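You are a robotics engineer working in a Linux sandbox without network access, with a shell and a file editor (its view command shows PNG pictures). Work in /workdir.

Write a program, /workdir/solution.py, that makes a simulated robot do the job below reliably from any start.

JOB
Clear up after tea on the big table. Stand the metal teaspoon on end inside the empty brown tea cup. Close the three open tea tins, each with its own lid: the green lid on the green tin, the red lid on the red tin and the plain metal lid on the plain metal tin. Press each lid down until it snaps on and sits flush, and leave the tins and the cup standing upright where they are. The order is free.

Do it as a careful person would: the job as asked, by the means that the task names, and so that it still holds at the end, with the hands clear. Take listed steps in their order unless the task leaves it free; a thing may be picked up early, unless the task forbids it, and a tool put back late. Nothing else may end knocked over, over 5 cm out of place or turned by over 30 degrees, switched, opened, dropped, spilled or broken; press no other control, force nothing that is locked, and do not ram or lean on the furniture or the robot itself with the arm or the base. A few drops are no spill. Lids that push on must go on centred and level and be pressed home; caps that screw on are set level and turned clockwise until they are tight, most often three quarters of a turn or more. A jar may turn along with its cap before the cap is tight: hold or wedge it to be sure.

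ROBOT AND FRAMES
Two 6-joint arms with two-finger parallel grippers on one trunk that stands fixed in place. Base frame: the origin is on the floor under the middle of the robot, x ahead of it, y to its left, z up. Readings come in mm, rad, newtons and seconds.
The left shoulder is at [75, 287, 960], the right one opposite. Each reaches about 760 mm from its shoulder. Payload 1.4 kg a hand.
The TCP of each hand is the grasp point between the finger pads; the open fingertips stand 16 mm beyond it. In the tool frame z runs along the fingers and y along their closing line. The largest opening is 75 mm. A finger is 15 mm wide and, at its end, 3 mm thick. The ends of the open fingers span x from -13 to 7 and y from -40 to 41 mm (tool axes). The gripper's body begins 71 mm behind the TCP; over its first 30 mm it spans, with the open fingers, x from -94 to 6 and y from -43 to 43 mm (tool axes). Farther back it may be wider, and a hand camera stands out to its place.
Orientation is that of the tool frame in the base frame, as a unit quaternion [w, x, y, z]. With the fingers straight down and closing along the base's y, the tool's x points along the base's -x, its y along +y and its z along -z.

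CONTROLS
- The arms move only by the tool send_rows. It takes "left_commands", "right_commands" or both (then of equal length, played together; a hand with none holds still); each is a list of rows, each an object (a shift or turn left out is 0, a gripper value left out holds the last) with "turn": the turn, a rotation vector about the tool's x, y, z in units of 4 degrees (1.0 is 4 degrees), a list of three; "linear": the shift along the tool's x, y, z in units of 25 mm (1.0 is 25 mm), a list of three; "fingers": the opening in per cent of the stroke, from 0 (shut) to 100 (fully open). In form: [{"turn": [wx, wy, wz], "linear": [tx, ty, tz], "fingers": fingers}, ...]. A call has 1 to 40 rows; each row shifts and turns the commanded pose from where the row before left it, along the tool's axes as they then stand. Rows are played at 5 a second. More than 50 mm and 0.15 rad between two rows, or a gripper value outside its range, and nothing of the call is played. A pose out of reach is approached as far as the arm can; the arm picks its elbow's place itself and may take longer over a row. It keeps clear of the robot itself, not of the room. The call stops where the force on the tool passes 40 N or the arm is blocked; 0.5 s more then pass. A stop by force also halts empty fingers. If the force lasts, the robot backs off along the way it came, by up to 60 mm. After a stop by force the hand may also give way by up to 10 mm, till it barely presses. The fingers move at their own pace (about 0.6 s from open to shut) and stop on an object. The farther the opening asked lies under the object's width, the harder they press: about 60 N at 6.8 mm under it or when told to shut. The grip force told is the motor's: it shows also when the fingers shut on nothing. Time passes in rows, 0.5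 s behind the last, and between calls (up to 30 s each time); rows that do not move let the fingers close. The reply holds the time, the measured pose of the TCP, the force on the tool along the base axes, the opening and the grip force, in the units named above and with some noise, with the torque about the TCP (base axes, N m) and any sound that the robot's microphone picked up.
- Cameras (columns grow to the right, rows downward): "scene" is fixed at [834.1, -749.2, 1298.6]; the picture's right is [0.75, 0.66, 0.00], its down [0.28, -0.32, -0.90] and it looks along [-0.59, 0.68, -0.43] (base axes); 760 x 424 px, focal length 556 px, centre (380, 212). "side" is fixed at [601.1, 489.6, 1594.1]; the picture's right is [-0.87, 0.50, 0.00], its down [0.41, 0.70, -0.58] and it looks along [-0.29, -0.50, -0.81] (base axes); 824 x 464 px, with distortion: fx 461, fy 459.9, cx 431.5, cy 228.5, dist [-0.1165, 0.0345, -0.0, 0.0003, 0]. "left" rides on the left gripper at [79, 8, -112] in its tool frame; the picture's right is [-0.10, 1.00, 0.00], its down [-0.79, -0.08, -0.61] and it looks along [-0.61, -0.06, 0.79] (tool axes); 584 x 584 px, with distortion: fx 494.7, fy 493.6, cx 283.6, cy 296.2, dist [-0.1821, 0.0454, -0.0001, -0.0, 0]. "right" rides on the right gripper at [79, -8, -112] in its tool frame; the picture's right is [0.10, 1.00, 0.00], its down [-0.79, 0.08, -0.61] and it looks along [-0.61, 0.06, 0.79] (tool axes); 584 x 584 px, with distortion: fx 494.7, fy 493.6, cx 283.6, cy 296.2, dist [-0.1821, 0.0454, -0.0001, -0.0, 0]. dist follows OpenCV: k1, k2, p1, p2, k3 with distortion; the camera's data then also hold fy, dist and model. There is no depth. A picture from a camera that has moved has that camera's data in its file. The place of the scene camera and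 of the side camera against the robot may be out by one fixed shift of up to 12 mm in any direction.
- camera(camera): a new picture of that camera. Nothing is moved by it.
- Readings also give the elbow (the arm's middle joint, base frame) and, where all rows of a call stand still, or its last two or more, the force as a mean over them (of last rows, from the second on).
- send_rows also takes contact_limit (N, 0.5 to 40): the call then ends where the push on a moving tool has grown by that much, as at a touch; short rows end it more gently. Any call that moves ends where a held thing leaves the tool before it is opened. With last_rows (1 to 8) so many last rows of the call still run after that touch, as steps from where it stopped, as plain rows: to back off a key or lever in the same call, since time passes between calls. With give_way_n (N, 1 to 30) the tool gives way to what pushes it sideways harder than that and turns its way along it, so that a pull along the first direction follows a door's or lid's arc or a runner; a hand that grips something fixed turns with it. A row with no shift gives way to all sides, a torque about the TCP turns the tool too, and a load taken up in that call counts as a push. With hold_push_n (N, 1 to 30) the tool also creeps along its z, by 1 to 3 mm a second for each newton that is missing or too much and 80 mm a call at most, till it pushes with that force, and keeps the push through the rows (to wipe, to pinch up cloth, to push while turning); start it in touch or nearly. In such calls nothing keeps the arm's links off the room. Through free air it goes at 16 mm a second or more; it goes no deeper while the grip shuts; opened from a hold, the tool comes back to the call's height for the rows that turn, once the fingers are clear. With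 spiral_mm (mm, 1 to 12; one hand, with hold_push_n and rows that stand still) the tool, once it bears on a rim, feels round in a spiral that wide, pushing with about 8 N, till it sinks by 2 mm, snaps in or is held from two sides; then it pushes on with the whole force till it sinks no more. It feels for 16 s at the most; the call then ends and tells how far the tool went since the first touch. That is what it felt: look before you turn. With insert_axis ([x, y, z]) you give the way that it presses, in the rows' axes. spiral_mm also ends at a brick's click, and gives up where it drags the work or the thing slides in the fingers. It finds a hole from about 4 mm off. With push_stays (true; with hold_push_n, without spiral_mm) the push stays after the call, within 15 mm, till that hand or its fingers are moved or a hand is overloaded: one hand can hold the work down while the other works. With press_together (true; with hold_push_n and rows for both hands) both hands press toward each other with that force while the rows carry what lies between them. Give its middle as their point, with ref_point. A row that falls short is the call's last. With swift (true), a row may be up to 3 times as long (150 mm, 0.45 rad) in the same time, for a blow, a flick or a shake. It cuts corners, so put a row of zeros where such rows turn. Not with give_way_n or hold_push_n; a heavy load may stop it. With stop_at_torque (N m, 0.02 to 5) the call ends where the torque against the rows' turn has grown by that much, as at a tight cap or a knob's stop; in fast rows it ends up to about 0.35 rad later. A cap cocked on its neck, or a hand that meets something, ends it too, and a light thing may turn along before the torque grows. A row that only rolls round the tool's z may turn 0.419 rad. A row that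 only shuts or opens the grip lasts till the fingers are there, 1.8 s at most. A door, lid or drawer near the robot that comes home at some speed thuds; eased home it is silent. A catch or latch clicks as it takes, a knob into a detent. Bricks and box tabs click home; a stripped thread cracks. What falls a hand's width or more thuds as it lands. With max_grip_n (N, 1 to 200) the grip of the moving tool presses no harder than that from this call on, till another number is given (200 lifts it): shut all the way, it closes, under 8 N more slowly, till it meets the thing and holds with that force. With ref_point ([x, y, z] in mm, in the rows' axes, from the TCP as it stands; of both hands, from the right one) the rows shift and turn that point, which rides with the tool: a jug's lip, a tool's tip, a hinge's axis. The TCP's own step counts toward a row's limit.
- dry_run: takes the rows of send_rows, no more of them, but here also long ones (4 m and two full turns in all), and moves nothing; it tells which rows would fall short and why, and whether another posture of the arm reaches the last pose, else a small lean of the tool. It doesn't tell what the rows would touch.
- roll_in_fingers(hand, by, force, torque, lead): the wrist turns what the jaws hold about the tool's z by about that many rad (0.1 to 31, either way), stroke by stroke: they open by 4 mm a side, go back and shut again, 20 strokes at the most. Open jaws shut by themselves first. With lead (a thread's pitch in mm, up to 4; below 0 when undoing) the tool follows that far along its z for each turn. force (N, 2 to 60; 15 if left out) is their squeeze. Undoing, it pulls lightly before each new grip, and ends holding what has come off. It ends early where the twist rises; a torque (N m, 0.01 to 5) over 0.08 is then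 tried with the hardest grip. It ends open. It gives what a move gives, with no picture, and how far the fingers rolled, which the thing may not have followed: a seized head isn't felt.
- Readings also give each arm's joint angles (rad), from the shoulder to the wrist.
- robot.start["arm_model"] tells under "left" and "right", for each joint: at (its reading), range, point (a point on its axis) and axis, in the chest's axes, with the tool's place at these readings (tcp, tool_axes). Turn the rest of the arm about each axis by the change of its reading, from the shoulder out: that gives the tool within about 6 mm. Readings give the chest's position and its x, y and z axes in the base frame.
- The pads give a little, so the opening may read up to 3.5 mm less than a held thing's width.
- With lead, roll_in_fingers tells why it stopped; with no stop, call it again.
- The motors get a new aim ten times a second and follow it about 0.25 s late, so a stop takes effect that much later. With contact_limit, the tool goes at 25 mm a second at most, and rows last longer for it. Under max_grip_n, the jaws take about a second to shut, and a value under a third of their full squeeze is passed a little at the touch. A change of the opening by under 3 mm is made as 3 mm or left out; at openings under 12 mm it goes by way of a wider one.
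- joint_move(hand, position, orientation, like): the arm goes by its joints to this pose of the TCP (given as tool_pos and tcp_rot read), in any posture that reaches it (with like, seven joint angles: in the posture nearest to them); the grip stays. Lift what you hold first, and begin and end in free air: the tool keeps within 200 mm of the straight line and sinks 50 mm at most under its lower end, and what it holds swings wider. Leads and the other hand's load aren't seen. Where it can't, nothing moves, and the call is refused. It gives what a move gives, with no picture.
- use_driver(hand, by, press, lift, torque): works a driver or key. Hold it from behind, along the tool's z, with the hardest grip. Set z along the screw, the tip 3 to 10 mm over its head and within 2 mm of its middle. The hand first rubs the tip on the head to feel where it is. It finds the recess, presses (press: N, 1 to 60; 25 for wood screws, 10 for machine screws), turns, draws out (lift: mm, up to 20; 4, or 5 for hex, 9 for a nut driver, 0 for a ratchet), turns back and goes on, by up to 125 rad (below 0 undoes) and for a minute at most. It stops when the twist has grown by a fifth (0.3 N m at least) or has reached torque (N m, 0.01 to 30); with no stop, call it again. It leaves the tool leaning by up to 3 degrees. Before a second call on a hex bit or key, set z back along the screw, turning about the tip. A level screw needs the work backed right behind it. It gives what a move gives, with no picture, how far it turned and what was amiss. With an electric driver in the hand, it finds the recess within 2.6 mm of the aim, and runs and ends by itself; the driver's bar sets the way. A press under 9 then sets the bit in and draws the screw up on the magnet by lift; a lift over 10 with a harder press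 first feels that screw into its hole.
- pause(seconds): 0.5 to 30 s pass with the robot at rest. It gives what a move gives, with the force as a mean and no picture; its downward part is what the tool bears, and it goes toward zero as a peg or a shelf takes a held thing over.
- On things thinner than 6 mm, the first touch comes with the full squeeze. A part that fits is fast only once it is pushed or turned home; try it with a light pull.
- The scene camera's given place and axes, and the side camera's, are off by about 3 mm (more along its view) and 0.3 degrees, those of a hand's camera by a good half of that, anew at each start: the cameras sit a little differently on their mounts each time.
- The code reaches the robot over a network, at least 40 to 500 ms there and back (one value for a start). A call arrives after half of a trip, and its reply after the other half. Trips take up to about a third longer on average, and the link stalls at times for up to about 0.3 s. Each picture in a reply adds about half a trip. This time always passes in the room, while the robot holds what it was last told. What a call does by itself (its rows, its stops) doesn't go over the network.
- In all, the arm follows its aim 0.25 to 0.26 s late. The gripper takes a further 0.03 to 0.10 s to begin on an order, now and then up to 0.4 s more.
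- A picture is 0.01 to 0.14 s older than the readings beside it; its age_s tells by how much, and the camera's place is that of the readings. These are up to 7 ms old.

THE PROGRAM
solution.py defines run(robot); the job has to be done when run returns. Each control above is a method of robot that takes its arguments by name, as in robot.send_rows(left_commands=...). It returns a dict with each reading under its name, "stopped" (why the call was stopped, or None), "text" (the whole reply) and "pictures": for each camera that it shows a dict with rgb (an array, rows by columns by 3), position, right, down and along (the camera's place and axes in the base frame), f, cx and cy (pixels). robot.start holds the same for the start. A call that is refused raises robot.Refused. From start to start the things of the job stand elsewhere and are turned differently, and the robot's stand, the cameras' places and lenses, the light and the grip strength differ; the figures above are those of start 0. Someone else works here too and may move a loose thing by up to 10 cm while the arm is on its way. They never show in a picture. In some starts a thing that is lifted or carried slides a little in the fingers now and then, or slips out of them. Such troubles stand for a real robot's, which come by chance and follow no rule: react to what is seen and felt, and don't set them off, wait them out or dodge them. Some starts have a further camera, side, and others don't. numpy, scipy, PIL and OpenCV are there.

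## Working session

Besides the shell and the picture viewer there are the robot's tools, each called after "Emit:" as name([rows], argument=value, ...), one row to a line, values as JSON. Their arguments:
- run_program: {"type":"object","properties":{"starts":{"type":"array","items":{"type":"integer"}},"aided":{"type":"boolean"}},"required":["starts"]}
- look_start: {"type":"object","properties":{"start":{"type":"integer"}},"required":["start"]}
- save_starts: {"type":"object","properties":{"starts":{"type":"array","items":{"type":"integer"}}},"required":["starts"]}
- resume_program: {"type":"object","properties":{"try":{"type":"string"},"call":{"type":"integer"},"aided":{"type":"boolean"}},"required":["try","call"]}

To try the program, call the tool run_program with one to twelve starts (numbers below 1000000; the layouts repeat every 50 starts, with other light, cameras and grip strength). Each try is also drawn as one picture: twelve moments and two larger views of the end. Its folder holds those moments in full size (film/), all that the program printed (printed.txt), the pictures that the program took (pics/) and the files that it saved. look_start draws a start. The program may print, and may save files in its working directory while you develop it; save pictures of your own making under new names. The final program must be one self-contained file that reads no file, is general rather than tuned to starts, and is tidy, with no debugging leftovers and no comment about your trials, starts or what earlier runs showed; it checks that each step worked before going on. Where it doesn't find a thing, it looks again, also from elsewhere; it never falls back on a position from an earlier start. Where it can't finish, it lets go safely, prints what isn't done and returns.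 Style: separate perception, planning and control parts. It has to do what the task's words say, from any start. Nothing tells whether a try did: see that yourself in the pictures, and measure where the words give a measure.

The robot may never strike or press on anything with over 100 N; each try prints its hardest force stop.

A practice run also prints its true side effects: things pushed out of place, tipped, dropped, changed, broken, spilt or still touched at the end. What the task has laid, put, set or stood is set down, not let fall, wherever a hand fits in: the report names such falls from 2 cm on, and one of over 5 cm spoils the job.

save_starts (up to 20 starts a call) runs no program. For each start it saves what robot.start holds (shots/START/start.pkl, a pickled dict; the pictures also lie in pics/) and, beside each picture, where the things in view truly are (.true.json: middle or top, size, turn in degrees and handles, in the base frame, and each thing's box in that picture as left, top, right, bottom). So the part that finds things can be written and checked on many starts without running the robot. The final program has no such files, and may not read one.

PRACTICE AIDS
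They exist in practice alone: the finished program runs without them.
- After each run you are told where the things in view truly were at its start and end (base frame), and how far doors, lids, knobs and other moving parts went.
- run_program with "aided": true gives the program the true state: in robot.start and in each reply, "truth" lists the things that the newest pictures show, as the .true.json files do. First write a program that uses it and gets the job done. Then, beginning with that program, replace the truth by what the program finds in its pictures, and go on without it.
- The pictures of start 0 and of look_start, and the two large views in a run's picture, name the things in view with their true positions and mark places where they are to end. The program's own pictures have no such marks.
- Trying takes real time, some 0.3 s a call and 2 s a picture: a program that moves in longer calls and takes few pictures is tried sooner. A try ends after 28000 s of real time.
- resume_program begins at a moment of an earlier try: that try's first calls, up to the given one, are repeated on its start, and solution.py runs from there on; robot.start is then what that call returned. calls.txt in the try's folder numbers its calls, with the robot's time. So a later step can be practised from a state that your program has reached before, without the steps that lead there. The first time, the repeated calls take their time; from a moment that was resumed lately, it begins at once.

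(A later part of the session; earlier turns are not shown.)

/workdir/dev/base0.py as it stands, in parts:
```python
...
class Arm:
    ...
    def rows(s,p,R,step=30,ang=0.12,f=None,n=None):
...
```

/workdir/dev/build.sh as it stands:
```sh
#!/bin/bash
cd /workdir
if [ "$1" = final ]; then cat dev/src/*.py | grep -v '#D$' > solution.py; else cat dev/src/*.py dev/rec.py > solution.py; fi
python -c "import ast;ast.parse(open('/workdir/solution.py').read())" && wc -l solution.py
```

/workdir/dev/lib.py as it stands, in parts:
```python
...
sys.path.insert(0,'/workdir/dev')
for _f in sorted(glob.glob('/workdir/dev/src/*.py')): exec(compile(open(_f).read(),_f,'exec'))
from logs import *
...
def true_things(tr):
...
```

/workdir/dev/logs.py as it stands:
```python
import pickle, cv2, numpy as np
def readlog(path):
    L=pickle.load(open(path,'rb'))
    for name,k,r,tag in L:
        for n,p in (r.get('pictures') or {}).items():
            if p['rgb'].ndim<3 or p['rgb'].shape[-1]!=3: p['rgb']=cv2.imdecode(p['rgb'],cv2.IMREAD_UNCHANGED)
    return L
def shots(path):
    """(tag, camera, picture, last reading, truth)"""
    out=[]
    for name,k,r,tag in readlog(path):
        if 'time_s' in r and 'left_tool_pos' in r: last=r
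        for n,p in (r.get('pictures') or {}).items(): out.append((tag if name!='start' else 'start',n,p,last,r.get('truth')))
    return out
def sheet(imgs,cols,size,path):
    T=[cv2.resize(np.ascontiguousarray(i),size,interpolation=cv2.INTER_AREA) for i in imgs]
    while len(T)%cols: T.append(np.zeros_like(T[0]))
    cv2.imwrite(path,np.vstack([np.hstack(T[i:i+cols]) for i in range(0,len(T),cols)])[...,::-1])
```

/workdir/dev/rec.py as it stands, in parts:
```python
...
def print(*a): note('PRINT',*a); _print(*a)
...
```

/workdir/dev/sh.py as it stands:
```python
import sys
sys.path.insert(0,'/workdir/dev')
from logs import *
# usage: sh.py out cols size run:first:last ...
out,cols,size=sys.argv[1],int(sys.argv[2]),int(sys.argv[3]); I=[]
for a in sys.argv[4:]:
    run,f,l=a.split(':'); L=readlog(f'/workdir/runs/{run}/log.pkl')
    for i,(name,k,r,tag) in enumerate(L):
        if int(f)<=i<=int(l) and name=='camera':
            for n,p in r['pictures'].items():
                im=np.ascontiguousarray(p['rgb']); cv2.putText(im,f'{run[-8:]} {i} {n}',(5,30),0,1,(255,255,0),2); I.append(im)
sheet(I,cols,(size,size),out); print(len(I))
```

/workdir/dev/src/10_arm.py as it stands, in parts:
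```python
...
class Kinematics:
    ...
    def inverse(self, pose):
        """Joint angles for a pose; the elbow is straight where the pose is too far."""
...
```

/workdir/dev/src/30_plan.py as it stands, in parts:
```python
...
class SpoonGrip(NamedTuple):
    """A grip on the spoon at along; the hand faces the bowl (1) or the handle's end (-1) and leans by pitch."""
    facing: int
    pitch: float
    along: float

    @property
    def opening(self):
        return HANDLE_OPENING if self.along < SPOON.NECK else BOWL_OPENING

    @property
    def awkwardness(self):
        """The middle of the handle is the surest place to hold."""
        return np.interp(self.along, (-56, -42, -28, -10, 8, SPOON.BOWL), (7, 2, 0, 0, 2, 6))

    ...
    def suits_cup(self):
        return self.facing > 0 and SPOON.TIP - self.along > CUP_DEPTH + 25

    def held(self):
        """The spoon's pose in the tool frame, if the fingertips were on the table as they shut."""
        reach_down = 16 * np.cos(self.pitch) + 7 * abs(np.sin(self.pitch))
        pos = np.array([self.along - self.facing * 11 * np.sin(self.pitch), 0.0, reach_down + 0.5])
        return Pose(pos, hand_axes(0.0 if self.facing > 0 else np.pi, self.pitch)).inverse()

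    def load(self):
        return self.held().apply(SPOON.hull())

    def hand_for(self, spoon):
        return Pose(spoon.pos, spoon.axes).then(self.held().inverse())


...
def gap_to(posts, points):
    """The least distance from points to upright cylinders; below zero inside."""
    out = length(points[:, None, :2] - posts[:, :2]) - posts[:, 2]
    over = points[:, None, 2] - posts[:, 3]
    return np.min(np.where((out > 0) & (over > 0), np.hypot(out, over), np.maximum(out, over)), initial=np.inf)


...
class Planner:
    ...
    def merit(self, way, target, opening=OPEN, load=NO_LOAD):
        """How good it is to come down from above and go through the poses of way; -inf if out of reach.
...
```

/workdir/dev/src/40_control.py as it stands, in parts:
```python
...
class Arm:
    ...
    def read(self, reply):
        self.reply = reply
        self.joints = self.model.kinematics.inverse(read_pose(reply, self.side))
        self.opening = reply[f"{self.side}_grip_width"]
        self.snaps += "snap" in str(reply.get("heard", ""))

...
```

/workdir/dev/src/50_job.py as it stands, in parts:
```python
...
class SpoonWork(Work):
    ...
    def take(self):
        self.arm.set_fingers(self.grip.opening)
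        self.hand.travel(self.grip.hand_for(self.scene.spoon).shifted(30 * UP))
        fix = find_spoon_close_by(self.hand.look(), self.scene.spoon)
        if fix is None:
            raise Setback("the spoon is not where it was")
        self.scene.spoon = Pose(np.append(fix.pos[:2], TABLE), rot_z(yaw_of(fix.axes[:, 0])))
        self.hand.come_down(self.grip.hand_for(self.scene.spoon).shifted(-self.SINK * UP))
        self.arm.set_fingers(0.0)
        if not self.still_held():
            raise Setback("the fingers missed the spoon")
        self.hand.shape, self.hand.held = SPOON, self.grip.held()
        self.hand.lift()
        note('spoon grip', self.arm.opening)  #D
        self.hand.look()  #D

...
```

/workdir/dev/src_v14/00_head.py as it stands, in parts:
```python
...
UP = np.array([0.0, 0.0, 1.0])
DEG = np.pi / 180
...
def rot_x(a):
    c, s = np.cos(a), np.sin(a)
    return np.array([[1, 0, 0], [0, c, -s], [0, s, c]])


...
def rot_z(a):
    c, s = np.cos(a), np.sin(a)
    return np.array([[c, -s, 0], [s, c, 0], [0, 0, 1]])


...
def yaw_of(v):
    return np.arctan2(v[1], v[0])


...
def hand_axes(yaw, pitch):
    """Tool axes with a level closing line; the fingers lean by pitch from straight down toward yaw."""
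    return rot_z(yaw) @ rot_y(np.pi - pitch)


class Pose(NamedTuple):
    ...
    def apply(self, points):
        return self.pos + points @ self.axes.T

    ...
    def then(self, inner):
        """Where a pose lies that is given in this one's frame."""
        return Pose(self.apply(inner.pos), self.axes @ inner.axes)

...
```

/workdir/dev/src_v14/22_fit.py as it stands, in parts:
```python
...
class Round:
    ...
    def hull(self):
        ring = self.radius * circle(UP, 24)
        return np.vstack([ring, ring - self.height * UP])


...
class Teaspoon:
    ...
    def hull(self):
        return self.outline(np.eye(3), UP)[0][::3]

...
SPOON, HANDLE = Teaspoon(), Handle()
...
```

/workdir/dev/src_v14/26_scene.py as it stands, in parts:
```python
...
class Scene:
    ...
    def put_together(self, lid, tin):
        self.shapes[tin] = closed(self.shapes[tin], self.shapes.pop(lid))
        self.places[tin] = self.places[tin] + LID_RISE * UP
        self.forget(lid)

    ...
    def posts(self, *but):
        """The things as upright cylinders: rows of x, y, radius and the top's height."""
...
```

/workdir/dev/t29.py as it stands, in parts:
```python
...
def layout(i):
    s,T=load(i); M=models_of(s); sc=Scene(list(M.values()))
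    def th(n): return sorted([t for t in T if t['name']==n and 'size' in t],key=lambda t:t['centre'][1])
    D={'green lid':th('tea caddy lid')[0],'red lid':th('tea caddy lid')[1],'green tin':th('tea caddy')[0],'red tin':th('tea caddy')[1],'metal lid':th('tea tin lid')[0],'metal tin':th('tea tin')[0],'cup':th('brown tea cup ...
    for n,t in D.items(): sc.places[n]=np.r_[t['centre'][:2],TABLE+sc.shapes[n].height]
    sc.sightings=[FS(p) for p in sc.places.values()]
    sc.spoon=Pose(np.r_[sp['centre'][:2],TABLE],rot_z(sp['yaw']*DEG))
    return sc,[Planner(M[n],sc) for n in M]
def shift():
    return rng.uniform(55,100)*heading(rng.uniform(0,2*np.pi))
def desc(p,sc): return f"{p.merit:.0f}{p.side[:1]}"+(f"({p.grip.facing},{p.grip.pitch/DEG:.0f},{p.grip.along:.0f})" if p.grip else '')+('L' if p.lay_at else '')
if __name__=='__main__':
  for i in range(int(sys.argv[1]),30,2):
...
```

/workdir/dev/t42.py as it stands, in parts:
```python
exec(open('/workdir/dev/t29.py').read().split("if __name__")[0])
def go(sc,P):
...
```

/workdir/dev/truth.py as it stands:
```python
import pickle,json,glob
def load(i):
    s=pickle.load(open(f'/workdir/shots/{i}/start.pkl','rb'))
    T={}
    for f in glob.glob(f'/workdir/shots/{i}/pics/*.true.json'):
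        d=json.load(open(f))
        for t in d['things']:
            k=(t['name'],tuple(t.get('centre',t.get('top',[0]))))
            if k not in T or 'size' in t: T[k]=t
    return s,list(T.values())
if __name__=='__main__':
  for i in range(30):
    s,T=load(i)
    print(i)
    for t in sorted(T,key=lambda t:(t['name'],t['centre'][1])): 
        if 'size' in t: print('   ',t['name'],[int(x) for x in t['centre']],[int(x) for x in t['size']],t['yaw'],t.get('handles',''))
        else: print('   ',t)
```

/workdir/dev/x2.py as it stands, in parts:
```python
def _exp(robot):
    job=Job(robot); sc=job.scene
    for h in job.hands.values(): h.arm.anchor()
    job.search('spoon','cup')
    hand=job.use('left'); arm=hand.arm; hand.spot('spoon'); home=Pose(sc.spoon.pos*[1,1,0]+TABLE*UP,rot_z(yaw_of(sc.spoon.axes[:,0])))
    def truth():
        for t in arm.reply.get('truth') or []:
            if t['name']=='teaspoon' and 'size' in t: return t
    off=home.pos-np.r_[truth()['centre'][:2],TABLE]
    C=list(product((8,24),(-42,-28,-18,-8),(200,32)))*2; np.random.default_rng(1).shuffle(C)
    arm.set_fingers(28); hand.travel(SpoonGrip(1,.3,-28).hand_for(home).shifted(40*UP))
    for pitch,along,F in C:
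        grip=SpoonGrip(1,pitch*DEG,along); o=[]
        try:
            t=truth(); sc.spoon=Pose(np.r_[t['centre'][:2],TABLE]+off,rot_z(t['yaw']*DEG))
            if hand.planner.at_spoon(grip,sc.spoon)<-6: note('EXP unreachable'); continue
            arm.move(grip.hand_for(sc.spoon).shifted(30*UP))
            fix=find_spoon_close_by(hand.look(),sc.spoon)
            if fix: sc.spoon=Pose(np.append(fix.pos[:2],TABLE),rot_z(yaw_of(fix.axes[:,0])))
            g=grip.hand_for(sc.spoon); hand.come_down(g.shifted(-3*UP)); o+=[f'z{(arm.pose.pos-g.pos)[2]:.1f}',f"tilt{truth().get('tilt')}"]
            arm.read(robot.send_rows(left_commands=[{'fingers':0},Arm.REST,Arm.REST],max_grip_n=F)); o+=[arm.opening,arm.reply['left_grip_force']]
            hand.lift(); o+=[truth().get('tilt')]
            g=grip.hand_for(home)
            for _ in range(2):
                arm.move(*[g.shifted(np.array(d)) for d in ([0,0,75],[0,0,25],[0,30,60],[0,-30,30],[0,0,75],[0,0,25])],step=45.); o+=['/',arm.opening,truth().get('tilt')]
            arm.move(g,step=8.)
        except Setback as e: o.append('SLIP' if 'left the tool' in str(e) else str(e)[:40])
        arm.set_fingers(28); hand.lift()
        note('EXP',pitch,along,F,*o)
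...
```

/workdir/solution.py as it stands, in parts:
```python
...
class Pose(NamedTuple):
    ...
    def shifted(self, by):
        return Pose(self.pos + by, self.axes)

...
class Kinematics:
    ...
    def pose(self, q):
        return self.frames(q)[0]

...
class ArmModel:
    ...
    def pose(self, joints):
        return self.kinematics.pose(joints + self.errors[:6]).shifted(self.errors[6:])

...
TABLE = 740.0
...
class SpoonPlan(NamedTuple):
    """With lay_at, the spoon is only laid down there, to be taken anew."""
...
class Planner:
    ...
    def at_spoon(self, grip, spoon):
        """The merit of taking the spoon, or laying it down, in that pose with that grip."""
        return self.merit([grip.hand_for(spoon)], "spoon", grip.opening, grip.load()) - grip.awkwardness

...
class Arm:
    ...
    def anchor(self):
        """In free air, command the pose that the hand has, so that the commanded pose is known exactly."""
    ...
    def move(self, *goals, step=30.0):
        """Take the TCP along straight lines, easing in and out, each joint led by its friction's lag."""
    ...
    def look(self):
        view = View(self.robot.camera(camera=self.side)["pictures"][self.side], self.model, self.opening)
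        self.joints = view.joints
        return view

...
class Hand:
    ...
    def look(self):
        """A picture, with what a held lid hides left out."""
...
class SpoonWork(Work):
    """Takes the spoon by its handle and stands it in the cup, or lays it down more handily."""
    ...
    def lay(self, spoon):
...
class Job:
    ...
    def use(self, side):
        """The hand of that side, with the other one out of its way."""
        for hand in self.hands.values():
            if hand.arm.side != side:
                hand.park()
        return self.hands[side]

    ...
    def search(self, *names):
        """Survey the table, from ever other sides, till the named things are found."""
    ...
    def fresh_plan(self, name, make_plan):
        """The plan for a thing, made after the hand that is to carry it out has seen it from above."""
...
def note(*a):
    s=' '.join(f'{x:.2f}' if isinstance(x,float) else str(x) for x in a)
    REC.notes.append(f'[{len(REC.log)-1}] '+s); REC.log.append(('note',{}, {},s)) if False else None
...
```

View /tmp/a.png

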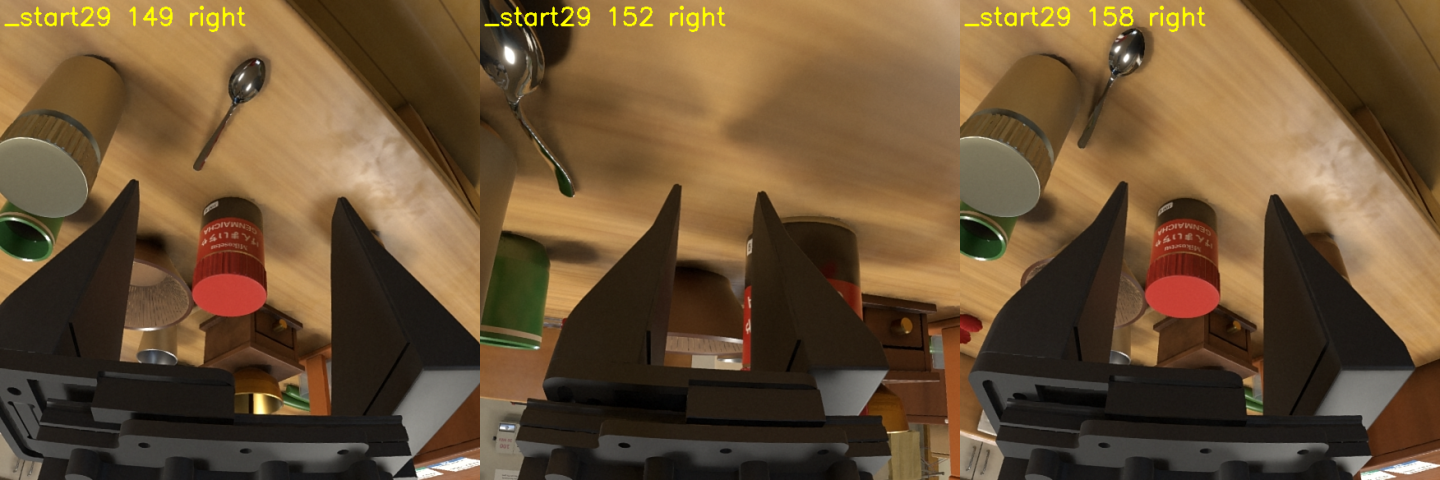

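```bash
cd /workdir && cat > dev/t44.py <<'E'
exec(open('/workdir/dev/t29.py').read().split("if __name__")[0])
rng=np.random.default_rng(int(sys.argv[1]))
def take(pl,sc,f,p,al,roll,skew):
    g=SpoonGrip(f,p,al); h=g.hand_for(Pose(np.zeros(3),np.eye(3)))
    piv=np.array([al,0,0.]); R=rot_x(roll); h=Pose(piv+R@(h.pos-piv)+(g.opening/2+3.5)*abs(np.sin(roll))*UP,R@h.axes)
    sp=Pose(sc.spoon.apply(piv)-sc.spoon.axes@rot_z(skew)@piv,sc.spoon.axes@rot_z(skew))
    return pl.merit([sp.then(h)],'spoon',g.opening,h.inverse().apply(SPOON.hull()))
res=[]
for i in range(int(sys.argv[1]),30,2):
    sc,P=layout(i)
    for c in ('green','red','metal'): sc.put_together(c+' lid',c+' tin')
    s0=sc.spoon; n=0
    for _ in range(400):
        sc.spoon=Pose(s0.pos+shift()*rng.uniform(1,1.3),rot_z(rng.uniform(0,7)) if n%2 else s0.axes)
        if i==29 and n==0: sc.spoon=Pose(np.array([468,-83,740.]),rot_z(-169*DEG))
        g=gap_to(sc.posts('spoon'),sc.spoon.apply(SPOON.hull()))
        if g<2 or g>25: continue
        n+=1; row=[]
        for rolls,skews,als in (((0,),(0,),(-56,-42,-28,-10,8,47.5)),((-25,25),(0,),(8,47.5)),((-25,25),(0,),(-10,)),((0,),(-35,35),(-42,-10,8,47.5))):
            row.append(max(take(pl,sc,f,p*DEG,al,r*DEG,k*DEG) for pl in P for f in (1,-1) for p in (-16,0,16,32) for al in als for r in rolls for k in skews))
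        res.append(row)
        if row[0]<-3: print(i,sc.spoon.pos[:2].round(),round(yaw_of(sc.spoon.axes[:,0])/DEG),round(g),np.round(row),flush=True)
        if n==6: break
print(len(res))
E
(python dev/t44.py 0 > /tmp/o0 & python dev/t44.py 1 > /tmp/o1; wait); cat /tmp/o0 /tmp/o1 | paste - -
```

```text
0 [ 477. -134.] 91 19 [-7. 12. 14.  2.]	0 [498. -94.] -110 8 [-25.   5.   1. -12.]
0 [486. -92.] 91 14 [-6. 12.  8. -6.]	2 [471. -57.] 170 8 [ -8.  -5. -33. -21.]
4 [552.  44.] -81 19 [-4.  5. 13.  4.]	4 [549. -72.] -6 21 [-22.   2.   1.  -8.]
4 [547. -74.] 2 17 [-26.  -1.  -3. -11.]	6 [464.  51.] -74 24 [-5. 17. 17. 14.]
8 [495.  89.] 84 7 [-6.  7.  7.  3.]	8 [485.  26.] 84 19 [-8. 11.  8. -9.]
18 [476. -14.] 90 9 [-7.  9.  9.  4.]	18 [472. -47.] -115 16 [-19.  13.   6.  -7.]
20 [482. -31.] -97 4 [-15.   4.   4.  -5.]	22 [391.  89.] 119 17 [-8. 14.  7. -1.]
22 [387.  95.] 119 18 [-6. 14.  7.  2.]	24 [466.  71.] 102 12 [-5. 11. 11.  7.]
90	3 [491. -86.] 9 9 [-26. -11.  -9. -18.]
5 [417. -44.] -169 8 [-4.  4. -9.  4.]	5 [402. -38.] -116 6 [-18.   6.   6.   4.]
11 [574. -63.] 21 3 [-36. -16. -13. -27.]	17 [461.  -4.] 74 12 [-12.  11.  11.   0.]
19 [509.  37.] -116 3 [ -9.   3.  -6. -16.]	21 [470.  -8.] -126 7 [-7.  7.  7.  6.]
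21 [485. -16.] -126 19 [-19.  15.  10.  -7.]	25 [470.  -2.] -177 5 [-21.   1. -21. -18.]
27 [495. -14.] 165 21 [ -4.   5. -38.  -4.]	27 [470.  22.] -58 13 [-6. 11. 11.  2.]
29 [468. -83.] -169 11 [-8.  5. -2. -4.]	29 [521. -49.] -164 21 [-15.   4. -16.  -1.]
90	
```

```bash
cd /workdir && sed -i 's/for rolls,skews,als in .*/for rolls,skews,als in (((0,),(0,),(-56,-42,-28,-10,8,47.5)),((-25,25),(0,),(10,)),((-25,25),(0,),(-12,10)),((-35,35),(0,),(-12,10)),((-15,15),(0,),(47.5,)),((-25,25),(-30,30),(10,))):/' dev/t44.py && (python dev/t44.py 0 > /tmp/o0 & python dev/t44.py 1 > /tmp/o1; wait); cat /tmp/o0 /tmp/o1 | awk -F'[' '{print substr($1,1,3) "[" $3}' | paste - - -
```

```text
0 [-7. 12. 14. 15.  6. 12.]	0 [-25.  -3.   2.   3.  -7.  -5.]	0 [-6. 11. 11. 12.  8. 13.]
2 [ -8. -30. -30. -32.  -8. -10.]	4 [-4.  7. 13. 14. -7. 18.]	4 [-22.   2.   2.   3. -45.  -4.]
4 [-26.  -0.  -0.   2. -25.  -4.]	6 [-5. 17. 17. 17.  7. 11.]	8 [-6.  7.  7.  7.  5. 12.]
8 [-8. 10. 10. 10.  0.  8.]	18 [-7.  9.  9.  9.  9. 18.]	18 [-19.   9.   9.  10.  13.   9.]
20 [-15.   4.   4.   4.  -7.   4.]	22 [-8.  8.  8.  9. 12.  7.]	22 [-6. 11. 11. 12. 14. 10.]
24 [-5. 11. 11. 11.  3.  8.]	90[	3 [-26. -11.  -8.  -6. -34. -11.]
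5 [-4. -0. -0.  1.  1.  3.]	5 [-18.   6.   6.   6.  -4.   8.]	11 [-36. -16. -13.  -9. -19. -12.]
17 [-12.  11.  11.  11.   9.   2.]	19 [-9. -8. -5. -2.  1. -9.]	21 [-7.  7.  7.  7.  7.  4.]
21 [-19.  10.  10.  11.  14.   2.]	25 [-21. -11. -11.  -7.  -6. -12.]	27 [ -4. -32. -32. -29.   5. -14.]
27 [-6. 11. 11. 11. -6.  5.]	29 [-8.  5.  5.  5.  3. 10.]	29 [-15. -16. -16. -27.   2.   1.]
90[		
```

```bash
cd /workdir && cat dev/x3.py; python - <<'E'
def sub(f,a,b):
    p='/workdir/dev/src/'+f; s=open(p).read(); assert s.count(a)==1,(f,a,s.count(a)); open(p,'w').write(s.replace(a,b))
sub('30_plan.py','''    """A grip on the spoon at along; the hand faces the bowl (1) or the handle's end (-1) and leans by pitch."""
    facing: int
    pitch: float
    along: float
''','''    """A grip on the spoon at along, facing its bowl (1) or its handle's end (-1).

    The hand leans along the spoon by pitch and, in tight places, to the side by roll.
    """
    facing: int
    pitch: float
    along: float
    roll: float = 0.0
''')
sub('30_plan.py','''(7, 2, 0, 0, 2, 6))''','''(7, 2, 0, 0, 2, 6)) + 12 * abs(self.roll)''')
sub('30_plan.py','''        return self.facing > 0 and SPOON''','''        return self.facing > 0 and not self.roll and SPOON''')
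sub('30_plan.py','''        reach_down = 16 * np.cos(self.pitch) + 7 * abs(np.sin(self.pitch))
        pos = np.array([self.along - self.facing * 11 * np.sin(self.pitch), 0.0, reach_down + 0.5])
        return Pose(pos, hand_axes(0.0 if self.facing > 0 else np.pi, self.pitch)).inverse()
''','''        axes = rot_x(self.roll) @ hand_axes(0.0 if self.facing > 0 else np.pi, self.pitch)
        half = self.opening / 2 - 8
        tips = np.array(list(product((-7, 7), (-half, half), [16]))) @ axes.T
        pos = np.array([self.along - 11 * axes[0, 2], -11 * axes[1, 2], 0.5 - tips[:, 2].min()])
        return Pose(pos, axes).inverse()
''')
E
```

```text
def _exp(robot):
    job=Job(robot); sc=job.scene
    for h in job.hands.values(): h.arm.anchor()
    job.search('spoon',*sc.shapes)
    for c in ('red','green','metal'):
      lid,tin=c+' lid',c+' tin'
      for rep in range(5):
        o=[]
        try:
            job.search(lid)
            plan=job.fresh_plan(lid,lambda: job.plan_lid(lid,tin)); hand=job.use(plan.side)
            with LidWork(hand,lid,tin,plan) as w:
                w.take(); h0=hand.held; o.append(hand.arm.opening)
                hand.travel(hand.planner.hover(hand.arm.pose,hand.load())); hand.look(); o+=[hand.held.pos-h0.pos,np.degrees(turn_of(turn_between(h0.axes[:,2],hand.held.axes[:,2])))]
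                w.put_back()
        except Setback as e: o.append(str(e)[:60])
        note('EXP',c,*o)
_run=_exp
```

```bash
cd /workdir && cat > dev/x4.py <<'E'

def _exp(robot):
    job=Job(robot); sc=job.scene
    for h in job.hands.values(): h.arm.anchor()
    job.search('spoon',*sc.shapes)
    home=Pose(np.array([sc.places['red lid'][0]-5,sc.places['red lid'][1]-130,TABLE]),sc.spoon.axes)
    def tr(h):
        t=[t for t in h.arm.robot.log[-1][2].get('truth',[]) if t['name']=='teaspoon']
        return t and (t[0]['foot_top_z'],t[0].get('tilt'),t[0].get('yaw'))
    for al,roll,pitch in ((10,25,16),(10,-25,0),(-12,25,0),(-12,-25,24),(47.5,0,16),(47.5,15,0),(47.5,-15,24),(10,25,-16),(10,-25,32),(-12,25,32),(47.5,0,-8),(47.5,15,32),(-12,-25,-16)):
        o=[]
        try:
            job.search('spoon')
            def mk():
                return max((SpoonPlan(p.at_spoon(g,sc.spoon),p.model.side,g,home) for p in job.planners for g in (SpoonGrip(f,pitch*DEG,al,roll*DEG) for f in (1,-1))),key=lambda p:p.merit)
            plan=job.fresh_plan('spoon',mk); hand=job.use(plan.side); o+=[plan.side,plan.grip.facing,round(plan.merit)]
            with SpoonWork(hand,plan.grip) as w:
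                w.take(); o+=[hand.arm.opening,tr(hand)]
                hand.arm.move(hand.arm.pose.shifted(20*UP)); hand.look(); o+=[hand.arm.opening,tr(hand)]
                w.lay(home); hand.look(); o+=[tr(hand)]
        except Setback as e: o.append(str(e)[:60])
        note('EXP',al,roll,pitch,*o)
_run=_exp
E
bash dev/build.sh && cat dev/x4.py >> solution.py
```

```text
1661 solution.py
```

Emit:
run_program(starts=[29,26], aided=true)

```text
start 29: the program ran to its end; ended at 603 s after 319 calls; force stops 2, the hardest at 40 N; side effects: none; picture: runs/020_start29/film.png
truly, at the start (base frame, mm): tea caddy middle [536.0, -314.0, 794.0], turned -9.0 degrees; tea caddy middle [531.0, 75.0, 794.0], turned -64.0 degrees; tea tin middle [503.0, -128.0, 805.0], turned -52.0 degrees; teaspoon middle [439.0, -18.0, 747.0], turned -164.0 degrees; brown tea cup middle [457.0, 223.0, 779.0], turned -138.0 degrees; tea caddy lid middle [400.0, 90.0, 754.0], turned 90.0 degrees; tea tin lid middle [390.0, -170.0, 754.0], turned 90.0 degrees; tea caddy lid middle [400.0, -290.0, 754.0], turned 90.0 degrees
truly, at the end (base frame, mm): tea caddy middle [536.0, -314.0, 794.0], turned -9.0 degrees; tea caddy middle [531.0, 75.0, 794.0], turned -64.0 degrees; tea tin middle [503.0, -128.0, 805.0], turned -52.0 degrees; teaspoon middle [389.0, -35.0, 747.0], turned -160.0 degrees; brown tea cup middle [457.0, 223.0, 779.0], turned -138.0 degrees; tea tin lid middle [390.0, -170.0, 754.0], turned 90.0 degrees; tea caddy lid middle [400.0, 90.0, 754.0], turned 90.0 degrees; tea caddy lid middle [400.0, -290.0, 754.0], turned 90.0 degrees; green tea cup middle [650.0, -110.0, 779.0], turned 90.0 degrees; sesame mortar middle [680.0,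 40.0, 772.0], turned 90.0 degrees; pestle middle [680.0, 146.0, 753.0], turned 91.0 degrees; takoyaki griddle switch middle [611.0, -390.0, 770.0], turned to -0.0 degrees (shut 0.0, open 20.0); takoyaki griddle middle [700.0, -320.0, 775.0], turned -90.0 degrees; coffee mill crank middle [690.0, 202.0, 907.0], turned to -0.0 degrees (shut 0.0, open 360.0)
truly, parts that move: takoyaki griddle switch turns from 0 (shut) to 20 (open) degrees: -0 at the start, -0 to -0 on the way, -0 at the end; coffee mill crank turns from 0 (shut) to 360 (open) degrees: -0 at the start, -0 to -0 on the way, -0 at the end; coffee mill drawer slides from 0 (shut) to 70 (open) mm: -0 at the start, -0 to -0 on the way, -0 at the end; pickle press screw turns from 0 (shut) to 2160 (open) degrees: 0 at the start, 0 to 0 on the way, 0 at the end; pickle press spindle slides from 0 (shut) to 121 (open) mm: 0 at the start, 0 to 0 on the way, 0 at the end; pickle press plate slides from 0 (shut) to 25 (open) mm: -0 at the start, -0 to -0 on the way, -0 at the end; kitchen timer start key slides from 0 (shut) to 3 (open) mm: -0 at the start, -0 to -0 on the way, -0 at the end; kitchen timer seconds key slides from 0 (shut) to 3 (open) mm: -0 at the start, -0 to -0 on the way, -0 at the end

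start 26: the program ran to its end; ended at 435 s after 235 calls; force stops 1, the hardest at 40 N; side effects: none; picture: runs/020_start26/film.png
truly, at the start (base frame, mm): tea caddy middle [533.0, -329.0, 794.0], turned -150.0 degrees; tea caddy middle [529.0, 30.0, 794.0], turned 15.0 degrees; tea tin middle [531.0, -122.0, 805.0], turned 100.0 degrees; teaspoon middle [395.0, 2.0, 747.0], turned 21.0 degrees; brown tea cup middle [570.0, 282.0, 779.0], turned -156.0 degrees; tea caddy lid middle [400.0, 90.0, 754.0], turned 90.0 degrees; tea caddy lid middle [400.0, -290.0, 754.0], turned 90.0 degrees; tea tin lid middle [390.0, -170.0, 754.0], turned 90.0 degrees
truly, at the end (base frame, mm): tea caddy middle [533.0, -329.0, 794.0], turned -150.0 degrees; tea caddy middle [548.0, 16.0, 794.0], turned 22.0 degrees; tea tin middle [531.0, -122.0, 805.0], turned 100.0 degrees; teaspoon middle [408.0, -48.0, 747.0], turned 21.0 degrees; brown tea cup middle [570.0, 282.0, 779.0], turned -156.0 degrees; tea tin lid middle [390.0, -170.0, 754.0], turned 90.0 degrees; tea caddy lid middle [400.0, 90.0, 754.0], turned 90.0 degrees; tea caddy lid middle [400.0, -290.0, 754.0], turned 90.0 degrees; green tea cup middle [650.0, -110.0, 779.0], turned 90.0 degrees; sesame mortar middle [680.0, 40.0, 772.0], turned 90.0 degrees; pestle middle [680.0, 146.0, 753.0], turned 91.0 degrees; takoyaki griddle switch middle [611.0, -390.0, 770.0], turned to -0.0 degrees (shut 0.0, open 20.0); takoyaki griddle middle [700.0, -320.0, 775.0], turned -90.0 degrees; coffee mill crank middle [690.0, 203.0, 907.0], turned to -0.0 degrees (shut 0.0, open 360.0); coffee mill drawer middle [680.0, 260.0, 765.0], slid to -0.0 (shut 0.0, open 70.0); coffee mill middle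 [690.0, 260.0, 808.0], turned -90.0 degrees
truly, parts that move: takoyaki griddle switch turns from 0 (shut) to 20 (open) degrees: -0 at the start, -0 to -0 on the way, -0 at the end; coffee mill crank turns from 0 (shut) to 360 (open) degrees: -0 at the start, -0 to -0 on the way, -0 at the end; coffee mill drawer slides from 0 (shut) to 70 (open) mm: -0 at the start, -0 to -0 on the way, -0 at the end; pickle press screw turns from 0 (shut) to 2160 (open) degrees: 0 at the start, 0 to 0 on the way, 0 at the end; pickle press spindle slides from 0 (shut) to 121 (open) mm: 0 at the start, 0 to 0 on the way, 0 at the end; pickle press plate slides from 0 (shut) to 25 (open) mm: -0 at the start, -0 to -0 on the way, -0 at the end; kitchen timer seconds key slides from 0 (shut) to 3 (open) mm: -0 at the start, -0 to -0 on the way, -0 at the end; kitchen timer minute key slides from 0 (shut) to 3 (open) mm: -0 at the start, -0 to -0 on the way, -0 at the end
```

```bash
cd /workdir && bash dev/build.sh; grep -h EXP runs/020*/notes.txt | cut -c1-200
```

```text
1661 solution.py
[44] EXP 10 25 16 right 1 8 4.60 ([754.0, 781.0], 24, 21.0) 4.60 ([769.0, 797.0], 24, 21.0) ([737.0, 758.0], 13, 21.0)
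[66] EXP 10 -25 0 left -1 5 4.40 ([756.0, 778.0], 16, 24.0) 4.40 ([772.0, 795.0], 15, 24.0) ([736.0, 759.0], 18, 21.0)
[90] EXP -12 25 0 right 1 -8 5.70 ([755.0, 783.0], 30, 20.0) 5.70 ([773.0, 801.0], 30, 20.0) ([737.0, 758.0], 13, 21.0)
[114] EXP -12 -25 24 left 1 13 5.50 ([755.0, 779.0], 20, 24.0) 5.50 ([770.0, 794.0], 19, 24.0) ([736.0, 759.0], 18, 21.0)
[130] EXP 47.50 0 16 left 1 -7 the fingers missed the spoon
[130] EXP 47.50 15 0 no way to get at the spoon
[139] EXP 47.50 -15 24 left 1 3 the spoon is not where it was
[139] EXP 10 25 -16 no way to get at the spoon
[154] EXP 10 -25 32 left 1 11 stopped in row 1 (left hand): the force on the tool passed i
[178] EXP -12 25 32 right 1 7 5.10 ([760.0, 785.0], 23, 18.0) 5.10 ([781.0, 806.0], 23, 18.0) ([737.0, 758.0], 13, 20.0)
[202] EXP 47.50 0 -8 left -1 6 26.60 ([757.0, 778.0], 12, 22.0) 26.60 ([774.0, 796.0], 12, 22.0) ([737.0, 758.0], 13, 18.0)
[211] EXP 47.50 15 32 left 1 1 the spoon is not where it was
[235] EXP -12 -25 -16 left -1 13 5.90 ([755.0, 778.0], 14, 21.0) 5.90 ([771.0, 794.0], 14, 21.0) ([736.0, 759.0], 18, 21.0)
[45] EXP 10 25 16 left -1 8 4.50 ([756.0, 780.0], 21, -164.0) 4.50 ([774.0, 797.0], 20, -164.0) ([737.0, 758.0], 13, -165.0)
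[45] EXP 10 -25 0 no way to get at the spoon
[77] EXP -12 25 0 left -1 9 1.80 ([753.0, 791.0], 61, -178.0) 1.80 ([768.0, 808.0], 61, -178.0) ([736.0, 759.0], 18, 179.0)
[92] EXP -12 -25 24 right -1 9 stopped in row 1 (right hand): the force on the tool passed 
[127] EXP 47.50 0 16 left -1 12 26.70 ([762.0, 783.0], 13, -159.0) 26.70 ([783.0, 804.0], 13, -159.0) ([737.0, 758.0], 13, -164.0)
[161] EXP 47.50 15 0 left -1 9 6.00 ([758.0, 794.0], 54, -153.0) 6.00 ([781.0, 816.0], 54, -153.0) ([737.0, 758.0], 13, -154.0)
[187] EXP 47.50 -15 24 right -1 9 27.30 ([756.0, 779.0], 14, -151.0) 27.30 ([774.0, 797.0], 14, -151.0) ([736.0, 759.0], 18, -162.0)
[214] EXP 10 25 -16 left 1 10 4.80 ([763.0, 788.0], 25, -165.0) 4.80 ([786.0, 811.0], 26, -165.0) ([737.0, 758.0], 13, -165.0)
[229] EXP 10 -25 32 right -1 7 stopped in row 1 (right hand): the force on the tool passed 
[255] EXP -12 25 32 left -1 13 5.50 ([758.0, 782.0], 19, -165.0) 5.50 ([776.0, 801.0], 20, -165.0) ([737.0, 758.0], 13, -167.0)
[288] EXP 47.50 0 -8 left -1 12 26.70 ([758.0, 779.0], 13, -166.0) 26.70 ([775.0, 796.0], 13, -166.0) ([737.0, 758.0], 13, -164.0)
[319] EXP 47.50 15 32 left -1 9 4.80 ([754.0, 786.0], 45, -159.0) 4.80 ([772.0, 804.0], 45, -159.0) ([736.0, 759.0], 18, -160.0)
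[319] EXP -12 -25 -16 no way to get at the spoon
```

```bash
cd /workdir && grep -h '!!\|spoon close' runs/020_start26/notes.txt | cut -c1-220 | head -14;  grep -h '!!' runs/020_start29/notes.txt | cut -c1-120; python - <<'E'
exec(open('/workdir/dev/lib.py').read())
for run,side,a,b in (('020_start26','left',144,152),('020_start29','right',83,90),('020_start29','right',220,227)):
    L=pickle.load(open(f'/workdir/runs/{run}/log.pkl','rb'))
    for i in range(a,b):
        n,k,r,_=L[i]; rows=k.get(side+'_commands',[])
        print(i,n[:4],len(rows),rows and rows[0].get('fingers'),r.get(side+'_tool_pos'),r.get(side+'_force'),r.get(side+'_moment'),r.get(side+'_grip_width'),bool(r.get('stopped')))
    print()
E
```

```text
[27]   spoon close [ 4.2  2.4 -0.2] 0.61 0.71
[50]   spoon close [ 2.3 -0.3 -0.7] 0.62 1.00
[72]   spoon close [-2.7 -0.6  0.3] 0.58 0.84
[96]   spoon close [ 6.  -0.1 -0.1] 0.65 0.85
[119]   spoon close [ 3.1 -0.4 -0. ] 0.44 0.62
[135]   spoon close [ 4.4 -2.9 -0.2] 0.41 0.65
[144]   spoon close [-2.6 -2.7 -0.2] 0.48 0.74
[150] !! stopped in row 1 (left hand): the force on the tool passed its limit at 40 N (the readings are from after the stop); the commanded pose is now the measured one None
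[162]   spoon close [6.6 1.9 0.5] 0.58 0.84
[184]   spoon close [-3.4 -1.4 -0.3] 0.48 1.00
[207]   spoon close [-0.8 -4.5  0.1] 0.38 0.60
[216]   spoon close [-6.2 -4.5 -0.2] 0.51 1.00
[88] !! stopped in row 1 (right hand): the force on the tool passed its limit at 40 N (the readings are from after the s
[225] !! stopped in row 1 (right hand): the force on the tool passed its limit at 40 N (the readings are from after the 
144 came 0 [] None None None None False
145 send 2 None [393.4, -63.8, 790.0] [-1.0, 3.7, 1.7] [0.01, 0.04, 0.06] 28.4 False
146 send 2 None [393.1, -65.3, 791.9] [2.9, -2.4, -1.3] [0.01, 0.12, 0.02] 28.4 False
147 send 9 None [392.5, -63.5, 767.5] [-4.7, 4.0, 9.9] [0.26, 0.2, 0.03] 28.4 False
148 send 2 None [393.5, -62.8, 767.0] [-7.7, 7.3, 14.2] [0.31, 0.08, 0.16] 28.6 False
149 send 2 None [392.6, -63.9, 767.1] [-8.7, 9.7, 15.5] [0.27, 0.05, 0.18] 28.6 False
150 send 2 0.0 [396.6, -66.3, 765.0] [1.6, -1.8, -1.2] [0.07, 0.0, 0.03] 11.2 True
151 send 3 None [396.6, -66.4, 765.0] [0.8, -1.2, -1.1] [0.02, -0.08, 0.03] 11.2 False

83 came 0 [] None None None None False
84 send 2 None [399.7, -26.3, 796.8] [-3.6, -1.8, 0.8] [0.0, 0.0, 0.04] 28.4 False
85 send 9 None [398.5, -26.5, 775.6] [-5.4, -5.0, 14.7] [-0.55, 0.28, -0.09] 28.4 False
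86 send 2 None [398.4, -26.9, 774.9] [-6.6, -6.9, 20.2] [-0.66, 0.37, -0.14] 28.4 False
87 send 2 None [398.4, -27.0, 774.9] [-8.0, -8.1, 18.9] [-0.55, 0.32, -0.06] 28.4 False
88 send 2 0.0 [402.5, -23.7, 775.0] [1.9, 0.8, 1.9] [-0.01, 0.1, 0.07] 13.2 True
89 send 3 None [402.9, -24.0, 775.3] [1.8, 0.9, -0.2] [0.0, 0.11, 0.06] 13.2 False

220 came 0 [] None None None None False
221 send 2 None [379.9, -44.6, 798.1] [-2.7, -0.9, 1.8] [0.0, 0.01, -0.02] 28.3 False
222 send 9 None [377.8, -45.6, 776.4] [-5.0, -5.6, 16.6] [-0.59, 0.19, -0.15] 28.1 False
223 send 2 None [378.1, -45.5, 775.9] [-9.9, -10.0, 21.0] [-0.66, 0.11, -0.2] 28.1 False
224 send 2 None [378.3, -45.2, 775.9] [-9.4, -10.8, 21.4] [-0.65, 0.18, -0.14] 28.1 False
225 send 2 0.0 [384.2, -41.1, 776.7] [3.0, 2.3, -1.8] [-0.12, 0.02, -0.04] 17.1 True
226 send 3 None [384.4, -41.2, 776.7] [2.4, 1.5, -0.7] [-0.01, 0.0, 0.03] 17.1 False
```

```bash
cd /workdir && cat > dev/t45.py <<'E'
exec(open('/workdir/dev/lib.py').read())
import re
for run in sys.argv[1:]:
    L=pickle.load(open(run+'/log.pkl','rb')); N=open(run+'/notes.txt').read().split('\n'); o=[]
    for j,l in enumerate(N):
        if 'spoon grip' in l:
            i=int(N[j-1][1:N[j-1].index(']')]); side='left' if 'left_commands' in L[i][1] else 'right'
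            dz=re.findall(r'-?\d+\.\d*',N[j-1])[:3]
            o.append(f"{side[0]} {dz} F={np.round(L[i][2][side+'_force']).astype(int)} {np.round(L[i+1][2][side+'_force']).astype(int)} w={l.split()[-1]}".replace("'",""))
    print(run[-10:],' | '.join(o))
E
python dev/t45.py runs/019*
```

```text
19_start12 l [-1.7, -0.9, 7.] F=[ 0  1 10] [-1  1  8] w=5.50 | l [-1.6, 0.5, 6.9] F=[-1  0 10] [ 0  1 10] w=7.40
19_start13 l [-0.4, 1.5, 5.] F=[-5  5  8] [-4  4  6] w=1.50
19_start20 l [-0.7, 0.2, 0.2] F=[-5  2  3] [-4  2  3] w=6.90
19_start21 l [-0.4, 0.5, 5.8] F=[-2  2  8] [-3  2  7] w=6.80 | l [9.1, -9.3, 11.7] F=[ 3 -5  6] [ 1 -2  5] w=4.60 | l [-1., 0.8, 4.6] F=[-2  1  8] [-1  1  7] w=6.80
19_start22 r [-0.5, -0.8, 5.2] F=[1 1 9] [ 1  1 10] w=6.60 | l [-1.4, 0.9, 5.5] F=[-5  6  6] [-3  4  6] w=7.30
19_start23 r [0.5, 0.6, 7.1] F=[0 2 8] [0 0 9] w=6.60 | l [0.4, -0.8, 3.9] F=[ 2 -4  4] [0 0 4] w=6.20
19_start24 l [-0.4, 1.1, 6.5] F=[ 0 -1 10] [ 0 -2 11] w=7.40
19_start25 l [-0.5, 0.3, 6.] F=[-4  4 11] [-2  2 10] w=5.50 | l [0.6, -0.6, 5.7] F=[-3  3  7] [-2  1  7] w=6.40
19_start26 l [-0.4, -0.4, 5.8] F=[-2  0  8] [ 0 -1  7] w=7.30
19_start27 l [-1.7, 0.2, 3.4] F=[-2  1  7] [-2  2  7] w=7.40
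19_start28 r [-1.5, 0.9, 5.7] F=[-3 -3  8] [-4 -3  7] w=5.90 | l [-0.7, 0.1, 3.8] F=[1 0 9] [1 0 9] w=6.70
19_start29 
```

```bash
cd /workdir && grep -h "spoon close" runs/01[3-9]*/notes.txt runs/020*/notes.txt | awk '{print $(NF-1)}' | sort -n | uniq -c | awk '{printf "%s:%s ",$2,$1}'; echo; python dev/sh.py /tmp/a.png 4 400 020_start26:119:119 020_start26:135:135 020_start26:207:207 020_start26:184:184
```

```text
0.05:3 0.08:2 0.10:2 0.30:1 0.38:1 0.41:1 0.44:1 0.45:1 0.47:2 0.48:4 0.49:3 0.50:2 0.51:7 0.52:3 0.53:2 0.54:7 0.55:5 0.56:6 0.57:7 0.58:8 0.59:6 0.60:4 0.61:8 0.62:8 0.63:4 0.64:2 0.65:3 0.66:6 0.67:4 0.68:6 0.69:4 0.70:5 0.71:2 0.72:3 0.73:5 0.74:4 0.75:2 0.76:6 0.77:8 0.78:2 0.79:6 0.80:2 0.81:1 0.82:1 0.84:1 
4
```

View /tmp/a.png

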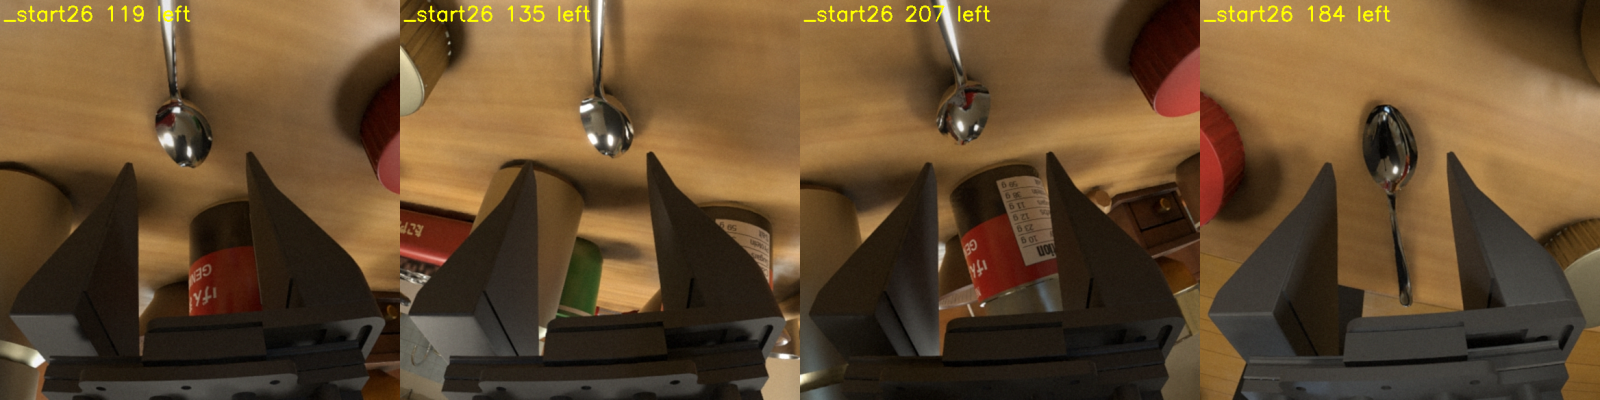

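```bash
cd /workdir && grep "spoon close" runs/01[3-9]*/notes.txt runs/020*/notes.txt | awk '$(NF-1)<0.45' | cut -c1-110
```

```text
runs/013_start11/notes.txt:[204]   spoon close [ 3.9 -0.8 -0.2] 0.30 0.75
runs/013_start6/notes.txt:[140]   spoon close [-9.   2.   0.1] 0.08 1.00
runs/013_start7/notes.txt:[132]   spoon close [-4.7  5.8  0.1] 0.08 0.66
runs/014_start16/notes.txt:[154]   spoon close [ 4.1  7.1 -0.1] 0.05 0.88
runs/016_start12/notes.txt:[27]   spoon close [-6.9  7.   0. ] 0.10 0.91
runs/019_start13/notes.txt:[159]   spoon close [-3.6  6.7  0.5] 0.05 0.89
runs/019_start21/notes.txt:[164]   spoon close [-1.7  5.1  0.1] 0.05 1.00
runs/019_start29/notes.txt:[152]   spoon close [ 8.3 -6.2 -0. ] 0.10 0.89
runs/020_start26/notes.txt:[119]   spoon close [ 3.1 -0.4 -0. ] 0.44 0.62
runs/020_start26/notes.txt:[135]   spoon close [ 4.4 -2.9 -0.2] 0.41 0.65
runs/020_start26/notes.txt:[207]   spoon close [-0.8 -4.5  0.1] 0.38 0.60
```

```bash
cd /workdir && sed -n '/^\[11[5-9]\]\|^\[12[0-9]\]/p' runs/020_start26/notes.txt | cut -c1-170; python - <<'E'
exec(open('/workdir/dev/lib.py').read())
L=pickle.load(open('/workdir/runs/020_start26/log.pkl','rb'))
for i in range(118,129):
    n,k,r,_=L[i]; t=true_things(r.get('truth') or [])
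    print(i,n[:4],len(k.get('left_commands',[])),r.get('left_tool_pos'),r.get('left_force'),r.get('left_grip_width'),[ (t[x]['centre'],t[x].get('tilt')) for x in ('red tin','spoon') if x in t])
E
ls runs/020_start26/film | head -20 | tr '\n' ' '
```

```text
[116] spot spoon [394.5 -48.7 739.9] 0 0
[116] plan spoon left -7.14 (SpoonGrip(facing=1, pitch=0.2792526803190927, along=47.5, roll=0.0), (array([393.3, -41.4, 740. ]), 20.979642621492147))
[119]   spoon close [ 3.1 -0.4 -0. ] 0.44 0.62
[122]   settle [-1.9  2.1 -3. ] [ 0.7  0.6 -0.1] 2
[125]   settle [ 8.2 -1.7 18.5] [ 0.  -2.8  0.2] 1
118 send 20 [437.2, -35.7, 791.0] [-0.9, -0.7, 1.8] 49.5 [([529.0, 30.0, 794.0], 0), ([400.0, -48.0, 747.0], 18)]
119 came 0 None None None [([529.0, 30.0, 794.0], 0), ([400.0, -48.0, 747.0], 18)]
120 send 2 [436.8, -34.3, 785.6] [-5.2, 5.0, 0.8] 49.5 [([529.0, 30.0, 794.0], 0), ([400.0, -48.0, 747.0], 18)]
121 send 2 [441.4, -37.5, 788.6] [-4.3, 3.2, 0.3] 49.5 [([529.0, 30.0, 794.0], 0), ([400.0, -48.0, 747.0], 18)]
122 send 2 [438.5, -34.7, 788.1] [3.7, -2.9, -0.3] 49.5 [([529.0, 30.0, 794.0], 0), ([400.0, -48.0, 747.0], 18)]
123 send 9 [447.1, -37.8, 773.4] [0.5, -1.4, 6.9] 49.5 [([534.0, 29.0, 794.0], 0), ([400.0, -48.0, 747.0], 18)]
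124 send 2 [448.6, -38.6, 772.4] [-6.2, 3.4, 10.2] 49.5 [([535.0, 29.0, 794.0], 0), ([400.0, -48.0, 747.0], 18)]
125 send 2 [448.7, -38.6, 772.5] [-4.8, 2.2, 10.1] 49.5 [([535.0, 29.0, 794.0], 0), ([400.0, -48.0, 747.0], 18)]
126 send 2 [453.9, -35.5, 770.6] [-5.9, 4.3, 8.1] 0.0 [([548.0, 16.0, 794.0], 0), ([400.0, -62.0, 747.0], 18)]
127 send 3 [453.9, -35.5, 770.6] [-6.5, 4.5, 10.1] 0.0 [([548.0, 16.0, 794.0], 0), ([400.0, -62.0, 747.0], 18)]
128 send 2 [449.5, -37.6, 760.3] [-2.6, 2.6, 6.5] 25.1 [([548.0, 16.0, 794.0], 0), ([396.0, -63.0, 747.0], 18)]
00_0s.png 01_30s.png 02_51s.png 03_76s.png 04_101s.png 05_127s.png 06_163s.png 07_195s.png 08_246s.png 09_309s.png 10_366s.png 11_435s.png 
```

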